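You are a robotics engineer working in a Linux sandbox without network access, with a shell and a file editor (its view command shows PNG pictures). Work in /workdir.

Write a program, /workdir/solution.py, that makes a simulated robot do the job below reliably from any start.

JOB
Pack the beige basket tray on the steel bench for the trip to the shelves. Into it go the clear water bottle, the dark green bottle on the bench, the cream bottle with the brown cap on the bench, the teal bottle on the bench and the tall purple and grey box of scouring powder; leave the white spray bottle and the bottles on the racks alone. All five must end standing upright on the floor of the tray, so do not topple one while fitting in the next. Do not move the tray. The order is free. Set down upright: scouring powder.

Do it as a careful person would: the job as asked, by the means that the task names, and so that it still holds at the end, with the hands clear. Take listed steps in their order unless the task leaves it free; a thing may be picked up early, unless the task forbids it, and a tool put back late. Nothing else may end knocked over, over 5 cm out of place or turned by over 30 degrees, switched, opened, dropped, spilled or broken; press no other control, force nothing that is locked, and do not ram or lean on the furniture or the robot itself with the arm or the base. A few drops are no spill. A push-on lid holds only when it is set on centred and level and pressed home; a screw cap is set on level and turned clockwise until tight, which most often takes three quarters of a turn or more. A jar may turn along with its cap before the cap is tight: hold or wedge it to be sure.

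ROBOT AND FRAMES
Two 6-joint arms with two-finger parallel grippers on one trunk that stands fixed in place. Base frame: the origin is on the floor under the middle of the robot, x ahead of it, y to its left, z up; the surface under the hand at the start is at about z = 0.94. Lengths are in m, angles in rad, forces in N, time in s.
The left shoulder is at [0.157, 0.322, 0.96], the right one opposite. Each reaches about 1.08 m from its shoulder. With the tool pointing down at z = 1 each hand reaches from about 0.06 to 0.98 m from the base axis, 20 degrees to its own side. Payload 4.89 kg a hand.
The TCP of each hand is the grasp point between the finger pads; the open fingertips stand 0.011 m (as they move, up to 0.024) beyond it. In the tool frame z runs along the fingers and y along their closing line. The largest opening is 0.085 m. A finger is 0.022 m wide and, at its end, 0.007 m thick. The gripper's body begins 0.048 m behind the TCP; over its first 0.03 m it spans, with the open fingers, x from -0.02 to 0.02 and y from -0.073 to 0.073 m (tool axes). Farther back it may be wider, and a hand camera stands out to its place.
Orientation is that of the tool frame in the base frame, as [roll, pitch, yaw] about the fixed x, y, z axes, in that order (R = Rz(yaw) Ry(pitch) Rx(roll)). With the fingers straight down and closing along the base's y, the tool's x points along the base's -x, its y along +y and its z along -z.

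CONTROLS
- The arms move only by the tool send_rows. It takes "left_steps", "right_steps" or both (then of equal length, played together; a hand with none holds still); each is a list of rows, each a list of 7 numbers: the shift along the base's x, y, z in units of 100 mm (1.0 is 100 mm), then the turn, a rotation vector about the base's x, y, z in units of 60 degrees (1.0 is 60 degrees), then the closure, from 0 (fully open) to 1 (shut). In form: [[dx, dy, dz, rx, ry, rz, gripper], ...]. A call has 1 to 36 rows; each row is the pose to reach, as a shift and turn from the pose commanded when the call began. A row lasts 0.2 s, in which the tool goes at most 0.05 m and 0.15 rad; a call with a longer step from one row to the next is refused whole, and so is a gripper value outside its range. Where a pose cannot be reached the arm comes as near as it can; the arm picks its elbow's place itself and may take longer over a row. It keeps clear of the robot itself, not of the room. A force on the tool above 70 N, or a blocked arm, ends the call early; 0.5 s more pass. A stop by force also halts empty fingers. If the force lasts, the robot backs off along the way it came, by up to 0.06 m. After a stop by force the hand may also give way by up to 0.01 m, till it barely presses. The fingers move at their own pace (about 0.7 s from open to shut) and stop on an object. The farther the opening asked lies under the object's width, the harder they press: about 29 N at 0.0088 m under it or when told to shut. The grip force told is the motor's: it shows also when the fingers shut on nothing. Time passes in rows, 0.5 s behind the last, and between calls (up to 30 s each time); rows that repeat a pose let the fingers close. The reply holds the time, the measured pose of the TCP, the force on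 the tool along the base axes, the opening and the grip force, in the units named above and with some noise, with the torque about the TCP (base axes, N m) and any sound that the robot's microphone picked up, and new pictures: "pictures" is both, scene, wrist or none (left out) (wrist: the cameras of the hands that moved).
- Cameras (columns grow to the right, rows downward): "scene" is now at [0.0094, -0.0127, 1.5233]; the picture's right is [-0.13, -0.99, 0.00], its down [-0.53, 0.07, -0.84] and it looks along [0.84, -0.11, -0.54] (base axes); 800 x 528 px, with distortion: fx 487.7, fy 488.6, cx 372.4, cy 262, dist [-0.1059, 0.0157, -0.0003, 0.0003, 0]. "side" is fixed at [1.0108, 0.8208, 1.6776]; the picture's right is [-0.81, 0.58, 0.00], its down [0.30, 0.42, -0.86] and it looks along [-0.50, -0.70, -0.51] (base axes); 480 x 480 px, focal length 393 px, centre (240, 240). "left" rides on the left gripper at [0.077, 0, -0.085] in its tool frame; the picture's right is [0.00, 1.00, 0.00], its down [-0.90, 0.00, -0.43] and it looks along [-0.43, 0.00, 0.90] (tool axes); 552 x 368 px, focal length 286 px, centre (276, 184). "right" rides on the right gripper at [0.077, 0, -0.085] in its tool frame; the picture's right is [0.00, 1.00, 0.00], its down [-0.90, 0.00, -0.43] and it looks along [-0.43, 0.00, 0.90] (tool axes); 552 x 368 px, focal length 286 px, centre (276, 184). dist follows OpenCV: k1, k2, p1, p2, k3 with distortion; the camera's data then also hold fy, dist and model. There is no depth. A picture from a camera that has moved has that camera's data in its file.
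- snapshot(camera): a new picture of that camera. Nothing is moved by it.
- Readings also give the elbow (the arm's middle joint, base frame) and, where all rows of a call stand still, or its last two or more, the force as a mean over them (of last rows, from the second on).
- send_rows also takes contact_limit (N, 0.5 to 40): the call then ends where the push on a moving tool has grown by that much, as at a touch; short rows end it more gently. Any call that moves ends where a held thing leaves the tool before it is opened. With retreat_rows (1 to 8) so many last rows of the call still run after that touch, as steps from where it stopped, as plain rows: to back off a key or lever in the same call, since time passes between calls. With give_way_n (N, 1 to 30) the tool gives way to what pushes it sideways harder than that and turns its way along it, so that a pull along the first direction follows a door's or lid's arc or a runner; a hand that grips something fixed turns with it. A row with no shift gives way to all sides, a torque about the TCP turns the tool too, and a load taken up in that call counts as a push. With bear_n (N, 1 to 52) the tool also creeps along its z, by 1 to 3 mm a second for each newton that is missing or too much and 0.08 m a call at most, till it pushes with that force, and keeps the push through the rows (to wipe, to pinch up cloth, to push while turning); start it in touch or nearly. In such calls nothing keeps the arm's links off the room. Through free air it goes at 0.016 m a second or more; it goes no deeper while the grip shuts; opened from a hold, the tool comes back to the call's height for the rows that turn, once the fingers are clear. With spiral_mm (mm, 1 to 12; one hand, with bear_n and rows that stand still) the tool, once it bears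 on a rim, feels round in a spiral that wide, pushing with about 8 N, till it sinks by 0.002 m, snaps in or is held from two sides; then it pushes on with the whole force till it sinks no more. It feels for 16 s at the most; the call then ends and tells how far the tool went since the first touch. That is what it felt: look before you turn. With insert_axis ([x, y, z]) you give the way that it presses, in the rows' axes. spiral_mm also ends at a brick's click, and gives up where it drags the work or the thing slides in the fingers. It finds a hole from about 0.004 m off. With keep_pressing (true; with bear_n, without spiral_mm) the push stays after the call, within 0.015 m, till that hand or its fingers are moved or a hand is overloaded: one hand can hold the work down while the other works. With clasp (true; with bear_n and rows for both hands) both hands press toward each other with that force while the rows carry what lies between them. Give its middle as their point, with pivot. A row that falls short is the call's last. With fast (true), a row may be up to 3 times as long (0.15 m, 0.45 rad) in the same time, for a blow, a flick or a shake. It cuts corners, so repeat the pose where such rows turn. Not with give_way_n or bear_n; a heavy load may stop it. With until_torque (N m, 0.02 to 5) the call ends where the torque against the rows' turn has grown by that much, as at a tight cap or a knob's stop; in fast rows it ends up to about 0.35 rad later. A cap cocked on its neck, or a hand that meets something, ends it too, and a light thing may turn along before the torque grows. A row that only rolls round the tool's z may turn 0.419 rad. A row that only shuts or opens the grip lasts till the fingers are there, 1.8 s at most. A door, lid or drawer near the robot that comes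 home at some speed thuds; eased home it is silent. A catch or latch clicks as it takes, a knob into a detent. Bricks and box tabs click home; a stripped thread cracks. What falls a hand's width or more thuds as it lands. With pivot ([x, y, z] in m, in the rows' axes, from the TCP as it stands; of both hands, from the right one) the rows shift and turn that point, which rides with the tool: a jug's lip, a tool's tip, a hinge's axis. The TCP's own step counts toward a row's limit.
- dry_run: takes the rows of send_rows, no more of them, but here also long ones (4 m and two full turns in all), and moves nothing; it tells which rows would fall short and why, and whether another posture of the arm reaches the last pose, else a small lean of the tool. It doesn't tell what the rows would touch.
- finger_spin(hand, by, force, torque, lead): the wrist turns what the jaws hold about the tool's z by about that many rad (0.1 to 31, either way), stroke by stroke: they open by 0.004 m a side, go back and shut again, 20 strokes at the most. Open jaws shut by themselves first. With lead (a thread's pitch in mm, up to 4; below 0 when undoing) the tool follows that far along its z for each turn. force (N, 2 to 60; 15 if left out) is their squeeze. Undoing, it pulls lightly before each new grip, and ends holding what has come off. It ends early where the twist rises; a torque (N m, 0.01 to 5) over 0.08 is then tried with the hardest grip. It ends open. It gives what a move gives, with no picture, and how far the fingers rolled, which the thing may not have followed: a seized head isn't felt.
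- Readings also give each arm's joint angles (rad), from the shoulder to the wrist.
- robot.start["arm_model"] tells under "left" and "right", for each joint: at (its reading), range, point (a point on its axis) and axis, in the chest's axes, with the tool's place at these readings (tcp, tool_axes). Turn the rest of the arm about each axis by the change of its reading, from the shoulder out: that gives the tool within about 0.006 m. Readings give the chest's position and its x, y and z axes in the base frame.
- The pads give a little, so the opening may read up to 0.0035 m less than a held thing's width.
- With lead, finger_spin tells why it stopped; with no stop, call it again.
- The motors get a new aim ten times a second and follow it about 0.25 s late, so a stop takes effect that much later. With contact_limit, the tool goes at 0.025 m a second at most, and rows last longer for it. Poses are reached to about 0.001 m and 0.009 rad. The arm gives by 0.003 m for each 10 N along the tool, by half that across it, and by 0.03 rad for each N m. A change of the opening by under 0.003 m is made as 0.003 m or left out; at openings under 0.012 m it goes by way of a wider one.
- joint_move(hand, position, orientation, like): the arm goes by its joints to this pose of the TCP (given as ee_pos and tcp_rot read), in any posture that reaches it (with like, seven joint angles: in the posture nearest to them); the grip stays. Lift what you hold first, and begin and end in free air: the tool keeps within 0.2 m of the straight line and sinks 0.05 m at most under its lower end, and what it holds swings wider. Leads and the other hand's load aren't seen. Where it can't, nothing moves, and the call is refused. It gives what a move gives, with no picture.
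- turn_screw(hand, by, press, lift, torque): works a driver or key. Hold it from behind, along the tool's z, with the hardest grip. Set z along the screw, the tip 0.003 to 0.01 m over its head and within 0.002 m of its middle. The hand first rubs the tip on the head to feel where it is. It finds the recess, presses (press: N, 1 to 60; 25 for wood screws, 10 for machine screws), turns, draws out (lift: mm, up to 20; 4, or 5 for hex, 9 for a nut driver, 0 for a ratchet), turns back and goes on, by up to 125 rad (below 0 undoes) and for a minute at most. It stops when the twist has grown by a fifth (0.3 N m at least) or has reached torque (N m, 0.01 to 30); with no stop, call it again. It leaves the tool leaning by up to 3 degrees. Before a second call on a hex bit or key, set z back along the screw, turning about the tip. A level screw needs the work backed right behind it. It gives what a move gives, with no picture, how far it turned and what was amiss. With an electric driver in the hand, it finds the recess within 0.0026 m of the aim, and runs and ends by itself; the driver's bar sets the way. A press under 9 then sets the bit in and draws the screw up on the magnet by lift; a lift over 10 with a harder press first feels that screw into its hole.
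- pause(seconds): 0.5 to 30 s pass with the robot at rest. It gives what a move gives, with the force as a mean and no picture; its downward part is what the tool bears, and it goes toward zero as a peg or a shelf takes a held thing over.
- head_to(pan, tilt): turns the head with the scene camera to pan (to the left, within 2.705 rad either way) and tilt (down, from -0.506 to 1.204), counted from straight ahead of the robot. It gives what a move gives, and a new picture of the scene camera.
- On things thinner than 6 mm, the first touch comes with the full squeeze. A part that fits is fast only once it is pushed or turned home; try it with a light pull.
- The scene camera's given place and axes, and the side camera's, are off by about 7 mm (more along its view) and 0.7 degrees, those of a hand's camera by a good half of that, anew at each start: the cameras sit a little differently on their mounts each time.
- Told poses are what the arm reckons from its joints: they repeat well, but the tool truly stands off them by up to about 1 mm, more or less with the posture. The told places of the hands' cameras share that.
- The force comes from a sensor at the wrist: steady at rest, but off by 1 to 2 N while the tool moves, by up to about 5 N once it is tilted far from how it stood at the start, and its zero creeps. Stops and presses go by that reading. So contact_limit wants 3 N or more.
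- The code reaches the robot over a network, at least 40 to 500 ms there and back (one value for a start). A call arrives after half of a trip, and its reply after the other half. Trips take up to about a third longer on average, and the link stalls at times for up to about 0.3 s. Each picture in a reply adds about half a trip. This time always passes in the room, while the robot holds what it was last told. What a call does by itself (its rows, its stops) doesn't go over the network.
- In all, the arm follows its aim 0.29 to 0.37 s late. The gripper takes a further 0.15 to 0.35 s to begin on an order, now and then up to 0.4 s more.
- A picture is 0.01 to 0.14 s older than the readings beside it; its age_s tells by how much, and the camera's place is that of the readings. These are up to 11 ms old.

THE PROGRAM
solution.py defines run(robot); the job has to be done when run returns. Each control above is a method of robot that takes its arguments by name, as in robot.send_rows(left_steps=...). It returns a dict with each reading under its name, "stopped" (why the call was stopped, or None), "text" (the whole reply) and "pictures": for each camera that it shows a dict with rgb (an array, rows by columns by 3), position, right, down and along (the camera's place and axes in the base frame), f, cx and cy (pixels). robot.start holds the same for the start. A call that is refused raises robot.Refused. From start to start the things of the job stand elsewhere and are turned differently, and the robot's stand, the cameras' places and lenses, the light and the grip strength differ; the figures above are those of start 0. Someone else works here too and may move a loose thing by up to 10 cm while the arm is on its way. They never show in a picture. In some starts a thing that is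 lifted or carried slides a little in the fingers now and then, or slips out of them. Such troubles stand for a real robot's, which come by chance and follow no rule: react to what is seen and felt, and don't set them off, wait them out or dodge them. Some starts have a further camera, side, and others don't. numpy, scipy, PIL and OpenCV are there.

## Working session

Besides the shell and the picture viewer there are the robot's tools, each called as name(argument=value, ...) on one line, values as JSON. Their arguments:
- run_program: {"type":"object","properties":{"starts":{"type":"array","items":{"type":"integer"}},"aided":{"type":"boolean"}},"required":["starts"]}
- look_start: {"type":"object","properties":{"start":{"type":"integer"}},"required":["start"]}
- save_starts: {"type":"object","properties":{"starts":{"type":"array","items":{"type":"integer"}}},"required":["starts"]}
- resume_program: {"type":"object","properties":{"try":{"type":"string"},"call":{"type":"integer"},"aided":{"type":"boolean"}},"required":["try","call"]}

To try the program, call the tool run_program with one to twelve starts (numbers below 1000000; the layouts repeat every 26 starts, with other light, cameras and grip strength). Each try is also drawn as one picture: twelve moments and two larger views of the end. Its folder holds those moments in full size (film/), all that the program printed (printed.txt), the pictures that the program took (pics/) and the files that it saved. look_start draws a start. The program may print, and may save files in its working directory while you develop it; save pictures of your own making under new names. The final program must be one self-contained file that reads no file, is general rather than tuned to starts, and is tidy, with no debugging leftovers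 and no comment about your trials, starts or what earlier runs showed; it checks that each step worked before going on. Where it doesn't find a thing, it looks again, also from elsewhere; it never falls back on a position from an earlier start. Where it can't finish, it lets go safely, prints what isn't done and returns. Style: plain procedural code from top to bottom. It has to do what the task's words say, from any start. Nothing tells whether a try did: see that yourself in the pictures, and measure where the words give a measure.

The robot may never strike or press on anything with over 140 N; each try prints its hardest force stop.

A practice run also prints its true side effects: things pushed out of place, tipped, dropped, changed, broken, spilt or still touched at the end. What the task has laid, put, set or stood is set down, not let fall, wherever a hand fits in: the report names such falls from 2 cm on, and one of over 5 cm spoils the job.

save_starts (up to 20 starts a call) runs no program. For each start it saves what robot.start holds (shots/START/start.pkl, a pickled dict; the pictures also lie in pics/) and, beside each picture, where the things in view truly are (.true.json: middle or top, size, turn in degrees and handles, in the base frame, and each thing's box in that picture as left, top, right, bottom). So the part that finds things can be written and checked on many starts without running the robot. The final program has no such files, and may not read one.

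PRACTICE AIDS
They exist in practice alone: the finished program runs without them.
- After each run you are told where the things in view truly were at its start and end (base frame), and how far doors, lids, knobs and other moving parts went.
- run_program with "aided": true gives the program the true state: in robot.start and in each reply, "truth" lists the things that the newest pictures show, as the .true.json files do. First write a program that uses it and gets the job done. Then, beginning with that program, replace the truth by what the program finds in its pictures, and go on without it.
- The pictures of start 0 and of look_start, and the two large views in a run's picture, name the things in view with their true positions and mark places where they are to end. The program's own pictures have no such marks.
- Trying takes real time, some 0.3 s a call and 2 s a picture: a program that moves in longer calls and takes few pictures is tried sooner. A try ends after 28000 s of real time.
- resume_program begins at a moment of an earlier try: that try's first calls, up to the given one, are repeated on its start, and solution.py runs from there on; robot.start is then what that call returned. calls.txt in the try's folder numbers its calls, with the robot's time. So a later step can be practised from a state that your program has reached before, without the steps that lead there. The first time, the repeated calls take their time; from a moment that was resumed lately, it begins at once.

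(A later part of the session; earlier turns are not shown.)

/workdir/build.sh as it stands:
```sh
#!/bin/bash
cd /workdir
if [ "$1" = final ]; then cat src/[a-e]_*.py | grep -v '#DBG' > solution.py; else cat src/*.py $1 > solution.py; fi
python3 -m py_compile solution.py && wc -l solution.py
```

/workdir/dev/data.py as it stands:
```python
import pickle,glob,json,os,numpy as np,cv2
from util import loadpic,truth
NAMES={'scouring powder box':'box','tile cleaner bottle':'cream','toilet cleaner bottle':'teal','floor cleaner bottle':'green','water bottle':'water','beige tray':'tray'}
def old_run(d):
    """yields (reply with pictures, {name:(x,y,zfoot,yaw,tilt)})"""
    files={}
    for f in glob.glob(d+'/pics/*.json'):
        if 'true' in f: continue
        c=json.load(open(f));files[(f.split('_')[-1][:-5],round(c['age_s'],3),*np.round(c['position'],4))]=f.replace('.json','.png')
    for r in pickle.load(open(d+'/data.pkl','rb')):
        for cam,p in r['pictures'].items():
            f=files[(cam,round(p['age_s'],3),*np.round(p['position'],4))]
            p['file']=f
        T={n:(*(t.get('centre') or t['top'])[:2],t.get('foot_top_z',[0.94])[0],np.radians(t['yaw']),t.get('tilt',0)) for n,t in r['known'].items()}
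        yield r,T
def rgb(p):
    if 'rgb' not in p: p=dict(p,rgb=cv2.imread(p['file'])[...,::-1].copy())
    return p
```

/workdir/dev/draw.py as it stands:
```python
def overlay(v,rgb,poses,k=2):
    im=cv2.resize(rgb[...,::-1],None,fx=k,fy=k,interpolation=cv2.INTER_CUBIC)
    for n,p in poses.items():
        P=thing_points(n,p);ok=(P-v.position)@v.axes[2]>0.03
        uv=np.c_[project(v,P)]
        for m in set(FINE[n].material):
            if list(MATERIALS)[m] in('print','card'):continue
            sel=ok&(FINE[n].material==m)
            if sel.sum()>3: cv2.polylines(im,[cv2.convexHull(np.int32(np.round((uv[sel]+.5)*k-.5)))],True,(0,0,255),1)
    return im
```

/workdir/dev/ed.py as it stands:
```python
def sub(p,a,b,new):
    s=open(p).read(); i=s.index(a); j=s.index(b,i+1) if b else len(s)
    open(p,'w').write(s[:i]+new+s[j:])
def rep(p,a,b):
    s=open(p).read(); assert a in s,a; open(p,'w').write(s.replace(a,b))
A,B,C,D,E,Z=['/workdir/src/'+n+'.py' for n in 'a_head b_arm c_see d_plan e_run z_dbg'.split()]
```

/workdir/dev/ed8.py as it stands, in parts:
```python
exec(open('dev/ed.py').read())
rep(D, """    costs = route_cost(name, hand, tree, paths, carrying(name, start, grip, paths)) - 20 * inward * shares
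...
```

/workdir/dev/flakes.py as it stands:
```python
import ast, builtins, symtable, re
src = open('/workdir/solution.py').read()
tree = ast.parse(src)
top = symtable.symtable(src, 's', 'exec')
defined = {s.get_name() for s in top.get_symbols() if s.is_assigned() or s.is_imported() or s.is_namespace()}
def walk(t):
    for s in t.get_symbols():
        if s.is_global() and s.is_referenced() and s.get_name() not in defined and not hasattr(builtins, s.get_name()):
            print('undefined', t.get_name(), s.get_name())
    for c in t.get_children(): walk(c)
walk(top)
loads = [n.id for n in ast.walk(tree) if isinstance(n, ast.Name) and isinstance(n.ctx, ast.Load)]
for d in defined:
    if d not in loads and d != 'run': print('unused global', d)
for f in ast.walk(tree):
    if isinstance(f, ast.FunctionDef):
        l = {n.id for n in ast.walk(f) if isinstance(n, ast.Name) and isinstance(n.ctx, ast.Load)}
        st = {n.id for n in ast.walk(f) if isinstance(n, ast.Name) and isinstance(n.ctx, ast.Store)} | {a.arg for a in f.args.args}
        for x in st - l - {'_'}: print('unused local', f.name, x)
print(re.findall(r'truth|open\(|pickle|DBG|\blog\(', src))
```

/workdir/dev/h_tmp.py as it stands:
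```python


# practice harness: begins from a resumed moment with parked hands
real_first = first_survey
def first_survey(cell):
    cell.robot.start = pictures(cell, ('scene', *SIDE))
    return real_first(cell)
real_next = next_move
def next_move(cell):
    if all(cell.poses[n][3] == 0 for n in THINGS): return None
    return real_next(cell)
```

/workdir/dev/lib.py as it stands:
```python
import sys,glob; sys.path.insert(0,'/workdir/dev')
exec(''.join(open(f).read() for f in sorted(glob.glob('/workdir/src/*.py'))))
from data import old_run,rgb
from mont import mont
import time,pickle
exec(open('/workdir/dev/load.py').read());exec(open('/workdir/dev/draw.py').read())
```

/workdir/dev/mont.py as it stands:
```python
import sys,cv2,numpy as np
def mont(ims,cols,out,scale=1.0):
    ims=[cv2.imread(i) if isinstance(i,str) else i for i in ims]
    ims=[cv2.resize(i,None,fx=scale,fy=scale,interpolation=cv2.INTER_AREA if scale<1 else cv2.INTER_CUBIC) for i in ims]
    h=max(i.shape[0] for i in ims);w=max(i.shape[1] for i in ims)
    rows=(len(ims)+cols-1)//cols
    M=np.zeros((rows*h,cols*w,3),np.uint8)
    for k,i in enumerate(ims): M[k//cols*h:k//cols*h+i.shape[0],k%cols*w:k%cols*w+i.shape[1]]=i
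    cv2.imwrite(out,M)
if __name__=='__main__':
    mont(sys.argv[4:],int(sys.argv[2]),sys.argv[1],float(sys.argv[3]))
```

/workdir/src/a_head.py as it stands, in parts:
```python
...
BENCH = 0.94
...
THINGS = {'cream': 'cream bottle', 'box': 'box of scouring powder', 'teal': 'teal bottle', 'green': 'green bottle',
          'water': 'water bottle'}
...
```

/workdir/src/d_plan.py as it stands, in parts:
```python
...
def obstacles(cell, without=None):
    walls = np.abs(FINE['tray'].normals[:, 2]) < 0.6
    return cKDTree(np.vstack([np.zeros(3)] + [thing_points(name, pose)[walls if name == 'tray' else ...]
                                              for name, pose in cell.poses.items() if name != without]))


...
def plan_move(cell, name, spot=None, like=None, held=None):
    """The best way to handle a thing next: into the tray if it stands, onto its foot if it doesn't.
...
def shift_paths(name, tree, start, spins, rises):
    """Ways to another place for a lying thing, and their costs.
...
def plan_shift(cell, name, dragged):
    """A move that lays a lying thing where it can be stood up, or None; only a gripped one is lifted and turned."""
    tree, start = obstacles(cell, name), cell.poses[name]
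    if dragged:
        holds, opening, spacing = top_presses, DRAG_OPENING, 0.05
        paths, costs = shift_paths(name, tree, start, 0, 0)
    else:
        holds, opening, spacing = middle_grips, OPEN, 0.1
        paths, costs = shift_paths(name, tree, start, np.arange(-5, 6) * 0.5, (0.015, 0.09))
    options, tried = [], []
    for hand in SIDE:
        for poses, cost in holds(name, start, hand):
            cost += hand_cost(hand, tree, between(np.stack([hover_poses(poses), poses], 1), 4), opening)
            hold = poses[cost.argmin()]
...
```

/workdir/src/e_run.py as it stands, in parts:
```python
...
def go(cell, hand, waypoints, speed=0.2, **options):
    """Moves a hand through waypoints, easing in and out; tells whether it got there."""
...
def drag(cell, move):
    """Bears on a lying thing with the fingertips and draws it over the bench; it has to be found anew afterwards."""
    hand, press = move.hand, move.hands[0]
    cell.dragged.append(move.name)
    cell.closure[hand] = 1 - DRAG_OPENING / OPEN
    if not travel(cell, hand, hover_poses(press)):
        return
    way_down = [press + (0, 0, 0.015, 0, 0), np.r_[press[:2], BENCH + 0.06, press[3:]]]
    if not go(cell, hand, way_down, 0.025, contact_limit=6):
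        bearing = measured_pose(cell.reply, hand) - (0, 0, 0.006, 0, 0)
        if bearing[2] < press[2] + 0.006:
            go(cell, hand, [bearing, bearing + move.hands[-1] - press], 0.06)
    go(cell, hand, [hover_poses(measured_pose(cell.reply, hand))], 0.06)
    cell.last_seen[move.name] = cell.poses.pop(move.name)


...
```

resume_program(try="039_start3", call=21, aided=true)

```text
start 3: the program ran to its end; ended at 348 s after 106 calls; force stops 0; side effects: spare tile cleaner tipped; picture: runs/040_start3/film.png
truly, at the start (base frame, m): scouring powder box middle [0.573, 0.295, 1.04], turned -69.0 degrees; beige tray top [0.65, -0.05, 0.943], turned -90.0 degrees; tile cleaner bottle middle [0.876, -0.189, 1.051], turned 180.0 degrees; toilet cleaner bottle middle [0.902, -0.422, 1.051], turned -144.0 degrees; floor cleaner bottle middle [0.726, -0.321, 1.051], turned 91.0 degrees; water bottle middle [0.462, 0.218, 1.046], turned 162.0 degrees; lid middle [0.462, 0.218, 1.15], turned 162.0 degrees; bottle cap middle [0.726, -0.321, 1.156], turned 91.0 degrees; basket tray middle [0.65, -0.05, 0.978], turned -90.0 degrees; bottle cap middle [0.876, -0.189, 1.156], turned 180.0 degrees; bottle cap middle [0.902, -0.422, 1.156], turned -144.0 degrees
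truly, at the end (base frame, m): scouring powder box middle [0.707, 0.044, 1.043], turned -89.0 degrees; beige tray top [0.65, -0.05, 0.943], turned -90.0 degrees; tile cleaner bottle middle [0.877, -0.041, 0.966], turned 180.0 degrees; toilet cleaner bottle middle [0.704, -0.155, 1.054], turned 165.0 degrees; floor cleaner bottle middle [0.576, -0.14, 1.054], turned 114.0 degrees; water bottle middle [0.585, 0.047, 1.049], turned 158.0 degrees
truly, parts that move: top drawer unit drawer slides from 0 (shut) to 465 (open) mm: 0 at the start, 0 to 0 on the way, 0 at the end; price checker switch turns from 8 (shut) to -8 (open) degrees: 8 at the start, 8 to 8 on the way, 8 at the end; printer switch turns from 8 (shut) to -8 (open) degrees: 8 at the start, 8 to 8 on the way, 8 at the end; print key slides from 0 (shut) to 3 (open) mm: -0 at the start, -0 to -0 on the way, -0 at the end; printer lid turns from 0 (shut) to 100 (open) degrees: -0 at the start, -0 to -0 on the way, -0 at the end
The cream bottle has fallen over and has to be stood up.
Not standing in the tray: cream bottle
cpu 83s moves 5 slips 0 FOUND:cream FOUND:cream
```

```bash
cd /workdir && grep -nE "MOVE|FOUND|LOST|slipped|MOVED" runs/040_start3/log.txt | cut -c1-200; sed -n '38,62p' runs/040_start3/log.txt | cut -c1-190
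```

```text
38:   FOUND cream [ 0.866 -0.043  3.556  1.734  1.502  0.   ]
40:MOVE box left c3.1 [ 0.57   0.297  1.117 -1.219  0.3  ] [0.707 0.044 0.001 0.    0.    0.003] 0.3
63:MOVE teal right c2.4 [ 0.891 -0.421  1.164 -0.001  0.5  ] [ 0.705 -0.155 -0.24   0.     0.     0.003] 0.5
91:MOVE green right c1.7 [ 0.72  -0.322  1.165  0.148  0.3  ] [ 0.576 -0.14   1.993  0.     0.     0.003] 0.3
114:MOVE cream right c13.0 [ 0.865 -0.05   1.062  0.938  0.4  ] [ 0.866 -0.253  3.556  1.734  1.502  0.   ] 0.4
134:   FOUND cream [ 0.842 -0.034  0.236  1.88   1.221  0.   ]
136:MOVE water right c1.0 [0.458 0.217 1.156 1.012 0.3  ] [0.585 0.046 0.342 0.    0.    0.003] 0.3
   FOUND cream [ 0.866 -0.043  3.556  1.734  1.502  0.   ]
   err tray -1,1,-1 | box -3,1,-1 | teal -7,1,2 | green -3,-0,-0 | water -2,1,0 | cream -11,-2,24 lean 99/91
MOVE box left c3.1 [ 0.57   0.297  1.117 -1.219  0.3  ] [0.707 0.044 0.001 0.    0.    0.003] 0.3
    t=123.3 left n=10 [0.562 0.316 1.218] [ 0  0  0  2 -3] w=0.0852 F=[-0.2, 0.1, -0.3] 
  look ['left', 'scene'] tray q0.85/0.99 box q0.88/1.00 teal q0.77/0.40 green q0.82/1.00 water q0.71/1.00 cream q0.61/0.91
    shown box q0.91/1.00 top 0.96
   refit box [ 2. -1. -6.  0.  0.  0.]
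   err tray -1,1,-1 | box -1,0,-1 | teal -7,1,2 | green -3,-0,-0 | water -2,1,0 | cream -11,-2,24 lean 99/91
    t=126.6 left n=3 [0.564 0.316 1.219] [0 1 0 0 4] w=0.0852 F=[-0.1, 0.1, -0.4] 
    t=132.1 left n=23 [0.572 0.296 1.117] [ 0  0  0  0 -2] w=0.0852 F=[-0.2, 0.4, -0.5] 
  at grip [ 0 0.96814144 ]
    t=134.7 left n=0 [0.572 0.296 1.117]  w=0.0751 F=[0.0, 0.2, -0.7] 
    t=138.7 left n=15 [0.609 0.296 1.238] [ 0  0 -1  0 -3] w=0.0751 F=[-0.3, -0.2, -8.4] 
  look ['left', 'scene'] tray q0.89/0.99 teal q0.82/0.40 green q0.81/1.00 water q0.76/1.00 cream q0.68/0.91
   err tray -1,1,-1 | box 0,0,-0 | teal -7,1,2 | green -3,-0,-0 | water -2,1,0 | cream -11,-2,24 lean 99/91
    t=144.1 left n=16 [0.707 0.045 1.239] [0 0 0 1 2] w=0.0751 F=[0.2, 0.0, -8.1] 
  look ['left', 'scene'] tray q0.74/0.97 teal q0.82/0.40 green q0.79/1.00 water q0.72/0.58 cream q0.83/0.82
   err tray -1,1,-1 | box 0,0,-1 | teal -7,1,2 | green -3,-0,-0 | water -2,1,0 | cream -11,-2,24 lean 99/91
    t=151.7 left n=28 [0.707 0.045 1.121] [ 0  0 11  0  4] w=0.0751 F=[-0.2, -0.4, -5.4] STOP stopped in row 27 (left hand): the force on the tool changed by as much as 
  handled box True
    t=153.8 left n=0 [0.707 0.045 1.121]  w=0.0852 F=[0.3, 0.2, 0.0] 
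    t=156.9 left n=11 [0.707 0.066 1.223] [0 0 0 1 0] w=0.0852 F=[0.4, -0.1, -0.7] 
    t=161.3 left n=17 [0.4  0.5  1.42] [0 0 0 0 2] w=0.0852 F=[-0.3, 0.2, -1.1] 
  look ['scene', 'left', 'right'] tray q0.85/0.87 box q0.71/1.00 teal q0.68/1.00 green q0.78/1.00 water q0.76/1.00 cream q0.55/0.98
   err tray -1,1,-1 | box 0,0,-1 | teal -7,1,2 | green -3,-0,-0 | water -2,1,0 | cream -11,-2,24 lean 99/91
```

View /workdir/runs/040_start3/film.png

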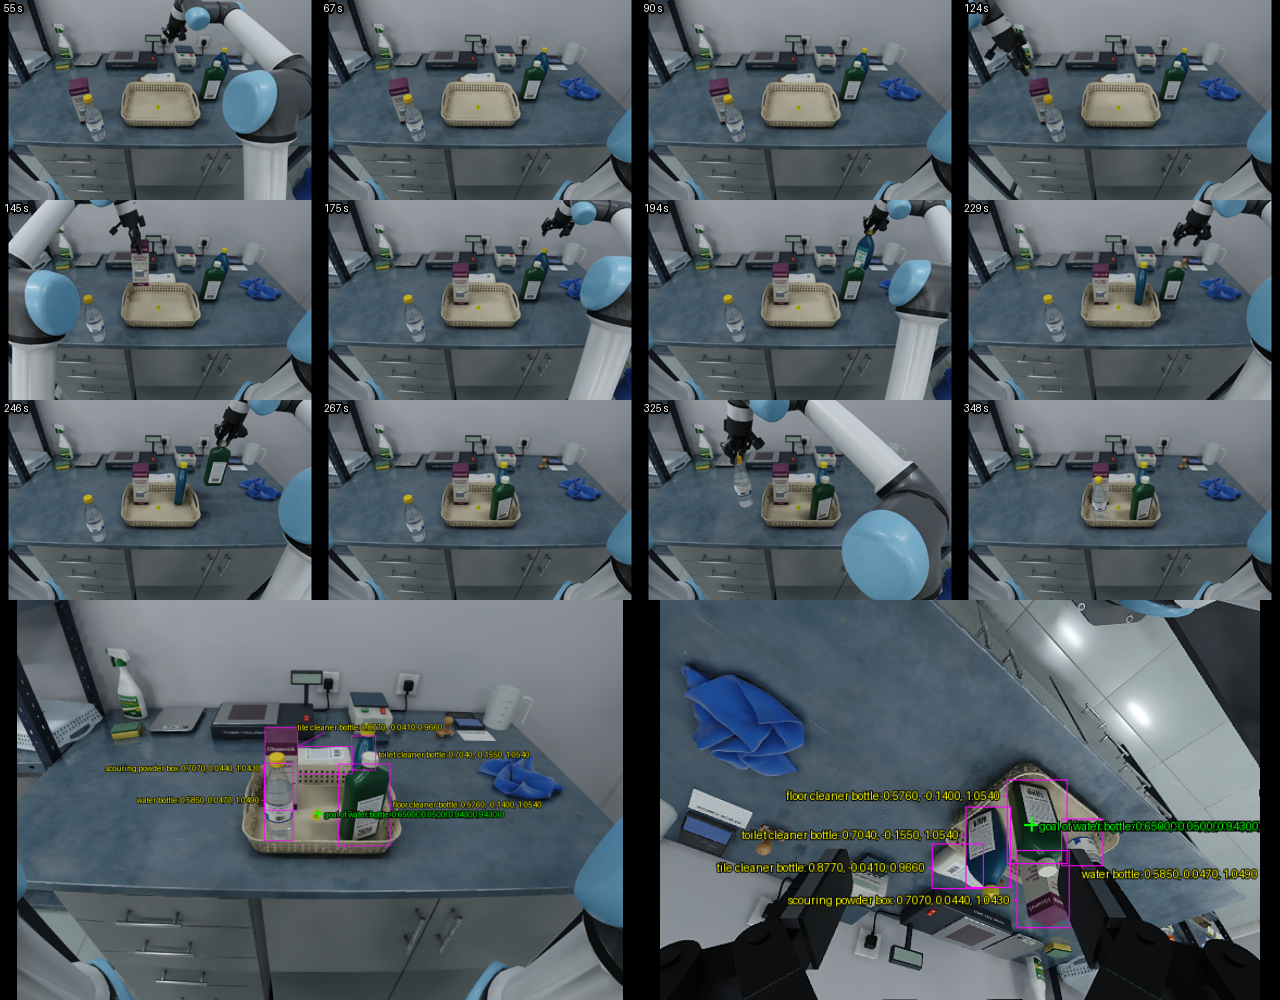

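```bash
cd /workdir && sed -n '114,136p' runs/040_start3/log.txt | cut -c1-210; cat > dev/t_tmp.py <<'E'
exec(open('dev/lib.py').read())
cells=[r['cell']['poses'] for r in pickle.load(open('runs/040_start3/data.pkl','rb')) if 'cell' in r and 'cream' in r['cell']['poses'] and r['cell']['poses']['cream'][3]>0 and r['cell']['held'] is None]
seen=[]
for P in cells:
    key=tuple(np.round([P[n][0] if n in P else 0 for n in THINGS],1))
    if key in seen or len(P)<6: continue
    seen.append(key);cell=SimpleNamespace(poses=P,failures=[]);name='cream';tree=obstacles(cell,name);start=P[name]
    print({n:np.round(p[:2],2).tolist() for n,p in P.items()})
    paths,costs=shift_paths(name,tree,start,0,0)
    print('  raisable',[(np.round(p[3,:2]-start[:2],2).tolist(), round(c,1)) for p in paths for c in [plan_move(SimpleNamespace(poses={**P,name:p[3]},failures=[]),name).cost] if c<100])
    m=plan_shift(cell,name,True); print('  shift', m and (m.hand, np.round(m.path[-1],2)))
E
timeout 550 python3 dev/t_tmp.py
```

```text
MOVE cream right c13.0 [ 0.865 -0.05   1.062  0.938  0.4  ] [ 0.866 -0.253  3.556  1.734  1.502  0.   ] 0.4
    t=275.7 right n=20 [ 0.849 -0.072  1.161] [ 0  0  0  2 -2] w=0.0305 F=[-2.8, -0.2, 0.7] 
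    t=284.4 right n=36 [ 0.864 -0.049  1.037] [-1  0 37  1 14] w=0.0305 F=[-2.4, 0.2, -0.3] STOP stopped in row 36 (right hand): the arm was blocked (forearm on something o
    t=289.5 right n=21 [ 0.864 -0.259  1.031] [0 0 0 1 1] w=0.0305 F=[-2.5, 0.3, 0.5] 
    t=292.6 right n=11 [ 0.847 -0.282  1.13 ] [ 0  0 -1  0 -5] w=0.0305 F=[-2.7, 0.3, -0.5] 
    t=297.2 right n=18 [ 0.399 -0.5    1.42 ] [-1  1  0 -1  7] w=0.0852 F=[-1.6, 0.2, 0.3] 
  look ['scene', 'left', 'right'] tray q0.84/0.62 box q0.74/1.00 teal q0.60/0.97 green q0.66/0.98 water q0.75/1.00
   err tray -1,1,-1 | box 0,0,-1 | teal 1,0,1 | green -0,0,0 | water -2,1,0
   locate cream False [0.591 0.044 0.813 0.    0.    0.   ] -36
    shown cream q-0.24/0.98 top 0.03
   locate cream False [ 0.733 -0.165  3.458  0.     0.     0.   ] -48
    shown cream q-0.59/0.75 top 0.02
   locate cream False [ 0.597 -0.137  0.411  0.     0.     0.   ] -30
    shown cream q-0.39/0.44 top 0.02
   locate cream True [ 0.872 -0.042  3.598  1.687  1.564  0.   ] 52
    shown cream q0.66/0.71 top 0.61
   locate cream True [ 0.866 -0.041  3.553  1.737  1.507  0.   ] 54
    shown cream q0.71/0.71 top 0.67
   locate cream True [ 0.842 -0.034  0.236  1.88   1.221  0.   ] 50
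    shown cream q0.78/0.69 top 0.75
   FOUND cream [ 0.842 -0.034  0.236  1.88   1.221  0.   ]
   err tray -1,1,-1 | box 0,0,-1 | teal 1,0,1 | green -0,0,0 | water -2,1,0 | cream -35,7,14 lean 108/91
MOVE water right c1.0 [0.458 0.217 1.156 1.012 0.3  ] [0.585 0.046 0.342 0.    0.    0.003] 0.3
{'tray': [0.65, -0.05], 'box': [0.57, 0.3], 'teal': [0.9, -0.42], 'green': [0.72, -0.32], 'water': [0.46, 0.22], 'cream': [0.87, -0.04]}
  raisable [([-0.28, 0.0], np.float64(5.8)), ([-0.21, -0.07], np.float64(11.2)), ([-0.21, 0.0], np.float64(5.4)), ([-0.14, 0.0], np.float64(17.6)), ([0.0, 0.21], np.float64(21.7))]
  shift None
{'tray': [0.65, -0.05], 'box': [0.71, 0.04], 'teal': [0.9, -0.42], 'green': [0.72, -0.32], 'water': [0.46, 0.22], 'cream': [0.87, -0.04]}
  raisable [([-0.28, 0.0], np.float64(15.6)), ([0.0, 0.21], np.float64(21.7))]
  shift None
{'tray': [0.65, -0.05], 'box': [0.71, 0.04], 'teal': [0.7, -0.15], 'green': [0.72, -0.32], 'water': [0.46, 0.22], 'cream': [0.87, -0.04]}
  raisable [([-0.28, 0.0], np.float64(16.0)), ([0.0, 0.21], np.float64(21.7))]
  shift None
{'tray': [0.65, -0.05], 'box': [0.71, 0.04], 'teal': [0.7, -0.15], 'green': [0.58, -0.14], 'water': [0.46, 0.22], 'cream': [0.87, -0.04]}
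  raisable [([0.0, -0.21], np.float64(8.3)), ([0.0, 0.21], np.float64(21.7))]
  shift ('right', array([ 0.87, -0.25,  3.56,  1.73,  1.5 ,  0.  ]))
{'tray': [0.65, -0.05], 'box': [0.71, 0.04], 'teal': [0.7, -0.15], 'green': [0.58, -0.14], 'water': [0.46, 0.22], 'cream': [0.84, -0.03]}
  raisable [([-0.28, 0.14], np.float64(25.3))]
  shift None
{'tray': [0.65, -0.05], 'box': [0.71, 0.04], 'teal': [0.7, -0.15], 'green': [0.58, -0.14], 'water': [0.59, 0.05], 'cream': [0.84, -0.03]}
  raisable [([0.0, 0.21], np.float64(27.6))]
  shift None
```

```bash
cd /workdir && grep -h "blocked" runs/0[2-4]*/log.txt runs/0[2-4]*/printed.txt | cut -c1-260 | head; grep -l "blocked" runs/*/log.txt runs/*/printed.txt; cat src/z_dbg.py | head -40; grep -n " 28[0-9]\.\| 27[0-9]\." runs/040_start3/calls.txt; ls runs/040_start3/film
```

```text
    t=53.6 left n=8 [0.904 0.084 1.193] [   3   -6   20    2 -136] w=0.0319 F=[2.8, 3.7, -7.3] STOP stopped in row 8 (left hand): the arm was blocked (forearm on something out
    t=284.4 right n=36 [ 0.864 -0.049  1.037] [-1  0 37  1 14] w=0.0305 F=[-2.4, 0.2, -0.3] STOP stopped in row 36 (right hand): the arm was blocked (forearm on something o
bear [ 0.8546 -0.3032  1.0033] [-0.7, 0.6, -1.9] stopped in row 4 (right hand): the arm was blocked (forearm on something outside); the commanded pose is now the measured one [0.983, -0.263, 0.966] 82.0 91
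runs/005_start4/log.txt
runs/019_start205/log.txt
runs/035_start1/log.txt
runs/040_start3/log.txt
runs/031_start257/printed.txt


import pickle, time, traceback
np.set_printoptions(suppress=True)
LOG, DATA, TRUTH = [], [], {}
NAMES = {'scouring powder box': 'box', 'tile cleaner bottle': 'cream', 'toilet cleaner bottle': 'teal', 'floor cleaner bottle': 'green', 'water bottle': 'water', 'beige tray': 'tray'}
def log(*a): LOG.append(' '.join(map(str, a)))
def note(r):
    for t in r.get('truth') or []:
        if t['name'] in NAMES: TRUTH[NAMES[t['name']]] = t
def trace(cell, hand, poses):
    r = cell.reply
    err = '' if poses is None else np.round((measured_pose(r, hand) - poses[-1]) * 1000).astype(int)
    log(f"    t={r['time']} {hand} n={0 if poses is None else len(poses)} {np.round(r[hand + '_ee_pos'], 3)} {err} w={r[hand + '_width']} F={r[hand + '_force']}", ('STOP ' + r['stopped'][:75]) if r['stopped'] else '')
def record(cell, replies):
    for r in replies:
        note(r)
        DATA.append({**{k: v for k, v in r.items() if k != 'pictures'}, 'pictures': {c: {k: v for k, v in p.items() if k != 'rgb'} for c, p in r['pictures'].items()}, 'known': dict(TRUTH), 'first': r is replies[0], 'state': {k: v for k, v in cell.reply.items() if k.endswith(('ee_pos', 'tcp_rot', 'width'))}})
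def check(cell):
    DATA.append({'pictures': {}, 'known': dict(TRUTH), 'cell': {k: pickle.loads(pickle.dumps(v)) for k, v in vars(cell).items() if k in ('poses', 'errors', 'bench', 'held')}})
    out = []
    for n, p in cell.poses.items():
        if n in TRUTH:
            t = TRUTH[n]; c = np.array((t.get('centre') or t['top'])[:2])
            out.append(f"{n} {(p[0] - c[0]) * 1000:.0f},{(p[1] - c[1]) * 1000:.0f},{0 if n == 'water' else np.degrees(wrap(p[2] - np.radians(t['yaw']), np.pi / 2 if n == 'box' else np.pi)):.0f}" + (f" lean {np.degrees(p[3]):.0f}/{t.get('tilt')}" if p[3] or t.get('tilt', 0) > 2 else ''))
    if out: log('   err', ' | '.join(out))
real_run = run
def run(robot):
    t0 = time.process_time()
    try: real_run(robot)
    except Exception: print(traceback.format_exc())
    finally:
        open('log.txt', 'w').write('\n'.join(LOG) + '\n'); pickle.dump(DATA, open('data.pkl', 'wb'))
        print(f'cpu {time.process_time() - t0:.0f}s moves', sum(l.startswith('MOVE') for l in LOG), 'slips', sum('left the tool' in l for l in LOG), ' '.join(l.split()[0] + ':' + l.split()[1] for l in LOG if l.startswith(('   MOVED', '   LOST', '   FOUND', '   NUDGED'))))
100:100 275.7 s send_rows
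101:101 284.4 s send_rows
102:102 289.5 s send_rows
00_55s.png
01_67s.png
02_90s.png
03_124s.png
04_145s.png
05_175s.png
06_194s.png
07_229s.png
08_246s.png
09_267s.png
10_325s.png
11_348s.png
```

```bash
cd /workdir && python3 - <<'E'
exec(open('dev/ed.py').read())
rep(D,"""    if dragged:
        holds, opening, spacing = top_presses""","""    if dragged:
        start = np.r_[start[:2], start[4] + np.pi / 2, np.pi / 2, start[4], 0]  # flat on a broad side
        holds, opening, spacing = top_presses""")
rep(E,"""    way_down = [press + (0, 0, 0.015, 0, 0), np.r_[press[:2], BENCH + 0.06, press[3:]]]
    if not go(cell, hand, way_down, 0.025, contact_limit=6):""","""    if not go(cell, hand, [press + (0, 0, 0.015, 0, 0), press - (0, 0, 0.014, 0, 0)], 0.025, contact_limit=6):""")
E
timeout 550 python3 dev/t_tmp.py | grep shift; ./build.sh dev/h_tmp.py; grep -A3 -hE "MOVE (cream|teal|green|box) .* 1\.[4-7][0-9]* +-?[0-9.]+ +0\. +\] " runs/03[678]*/log.txt | grep -E "MOVE|STOP" | cut -c1-170
```

```text
  shift ('left', array([0.87, 0.17, 3.07, 1.57, 1.5 , 0.  ]))
  shift ('left', array([0.87, 0.17, 3.07, 1.57, 1.5 , 0.  ]))
  shift ('left', array([0.87, 0.17, 3.07, 1.57, 1.5 , 0.  ]))
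  shift ('right', array([ 0.87, -0.25,  3.07,  1.57,  1.5 ,  0.  ]))
  shift None
  shift None
1407 solution.py
MOVE cream right c6.1 [ 0.941 -0.272  1.035  0.148  0.3  ] [ 0.865 -0.29   6.76   1.684  5.245  0.   ] 0.3
    t=188.9 right n=29 [ 0.941 -0.272  1.016] [ 0  0 11  3  3] w=0.03 F=[-0.1, -1.6, 3.0] STOP stopped in row 29 (right hand): the force on the tool changed by as much as
MOVE teal right c6.0 [ 0.902 -0.178  1.021  0.303  0.3  ] [ 0.753 -0.16   2.873  1.631  1.273  0.   ] 0.3
    t=206.6 right n=29 [ 0.903 -0.178  1.015] [ 1  0 24 -2  5] w=0.0299 F=[0.5, -0.3, 1.9] STOP stopped in row 26 (right hand): the force on the tool changed by as much a
MOVE cream left c15.7 [0.949 0.009 1.022 0.043 0.8  ] [ 0.816 -0.23   6.493  1.611  4.937  0.   ] 0.8
    t=73.0 left n=28 [0.949 0.009 1.016] [ 0  0 24  0  1] w=0.0296 F=[0.3, -0.4, 0.4] STOP stopped in row 25 (left hand): the force on the tool changed by as much as 
MOVE teal right c8.0 [ 0.991 -0.532  1.021 -0.136  0.4  ] [ 0.78  -0.547  6.94   1.637  5.397  0.   ] 0.4
    t=169.3 right n=29 [ 0.991 -0.531  1.015] [ 0  1 24 -2  2] w=0.03 F=[-0.5, 1.1, 2.2] STOP stopped in row 26 (right hand): the force on the tool changed by as much as
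```

resume_program(try="039_start3", call=21, aided=true)

```text
start 3: the program ran to its end; ended at 266 s after 50 calls; force stops 0; side effects: none; picture: runs/041_start3/film.png
truly, at the start (base frame, m): scouring powder box middle [0.573, 0.295, 1.04], turned -69.0 degrees; beige tray top [0.65, -0.05, 0.943], turned -90.0 degrees; tile cleaner bottle middle [0.876, -0.189, 1.051], turned 180.0 degrees; toilet cleaner bottle middle [0.902, -0.422, 1.051], turned -144.0 degrees; floor cleaner bottle middle [0.726, -0.321, 1.051], turned 91.0 degrees; water bottle middle [0.462, 0.218, 1.046], turned 162.0 degrees; lid middle [0.462, 0.218, 1.15], turned 162.0 degrees; bottle cap middle [0.726, -0.321, 1.156], turned 91.0 degrees; basket tray middle [0.65, -0.05, 0.978], turned -90.0 degrees; bottle cap middle [0.876, -0.189, 1.156], turned 180.0 degrees; bottle cap middle [0.902, -0.422, 1.156], turned -144.0 degrees
truly, at the end (base frame, m): scouring powder box middle [0.573, 0.295, 1.04], turned -69.0 degrees; beige tray top [0.65, -0.05, 0.943], turned -90.0 degrees; tile cleaner bottle middle [0.756, 0.325, 1.051], turned 148.0 degrees; toilet cleaner bottle middle [0.902, -0.422, 1.051], turned -144.0 degrees; floor cleaner bottle middle [0.726, -0.321, 1.051], turned 91.0 degrees; water bottle middle [0.462, 0.218, 1.046], turned 162.0 degrees; lid middle [0.462, 0.218, 1.15], turned 162.0 degrees
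truly, parts that move: price checker switch turns from 8 (shut) to -8 (open) degrees: 8 at the start, 8 to 8 on the way, 8 at the end; print key slides from 0 (shut) to 3 (open) mm: -0 at the start, -0 to -0 on the way, -0 at the end; printer switch turns from 8 (shut) to -8 (open) degrees: 8 at the start, 8 to 8 on the way, 8 at the end; printer lid turns from 0 (shut) to 100 (open) degrees: -0 at the start, -0 to -0 on the way, -0 at the end; top drawer unit drawer slides from 0 (shut) to 465 (open) mm: 0 at the start, 0 to 0 on the way, 0 at the end; second drawer unit drawer slides from 0 (shut) to 465 (open) mm: 0 at the start, 0 to 0 on the way, 0 at the end
The cream bottle has fallen over and has to be stood up.
The cream bottle has fallen over and has to be stood up.
The cream bottle has fallen over and has to be stood up.
Not standing in the tray: cream bottle, box of scouring powder, teal bottle, green bottle, water bottle
cpu 131s moves 3 slips 0 FOUND:cream FOUND:cream FOUND:cream MOVED:cream
```

```bash
cd /workdir && ./build.sh final && python3 dev/flakes.py; awk 'length>120' solution.py | wc -l; grep -nE "DBG|truth|pickle|open\(|log\(|trace|record\(" solution.py; grep -n "#" solution.py | grep -v "# ----" | cut -c1-170; rm -rf src_v42 && cp -r src src_v42 && cp solution.py final_v42.py && md5sum solution.py
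```

```text
1347 solution.py
unused global _
['log(']
0
294:    logs = np.log(cv2.GaussianBlur(np.float32(picture['rgb']), (0, 0), 0.6) + 10)
19:EDGE = 0.45  # the bench's front edge is no farther ahead than this
27:# Outlines in mm: how square the cross-section is, then (height, half length, half width) from foot to top.
41:# Colours as (warmth, tint, lightness) in log units, counted from the bench's: mean and spread.
56:# A material's weight, and how much each colour speaks for it; colours that are not named count -1.
103:        grid[..., 2] *= 1 + 0.27 * np.clip((80 - np.abs(grid[..., 1])) / 30, 0, 1)  # the handles
523:        if name == focus:  # from close by, only a part of a fallen bottle may be in the picture
586:# How far a thing can slide down in the fingers and still be held; it is carried that much above the tray or the others.
593:# path holds the thing's poses and hands the hand's; a dragged thing is drawn along under the fingertips, not gripped.
957:        start = np.r_[start[:2], start[4] + np.pi / 2, np.pi / 2, start[4], 0]  # flat on a broad side
970:                if dragged:  # the fingertips bear just behind the crest, so that they hook it
d67469884f3a7f32f234da57d402e17b  solution.py
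```

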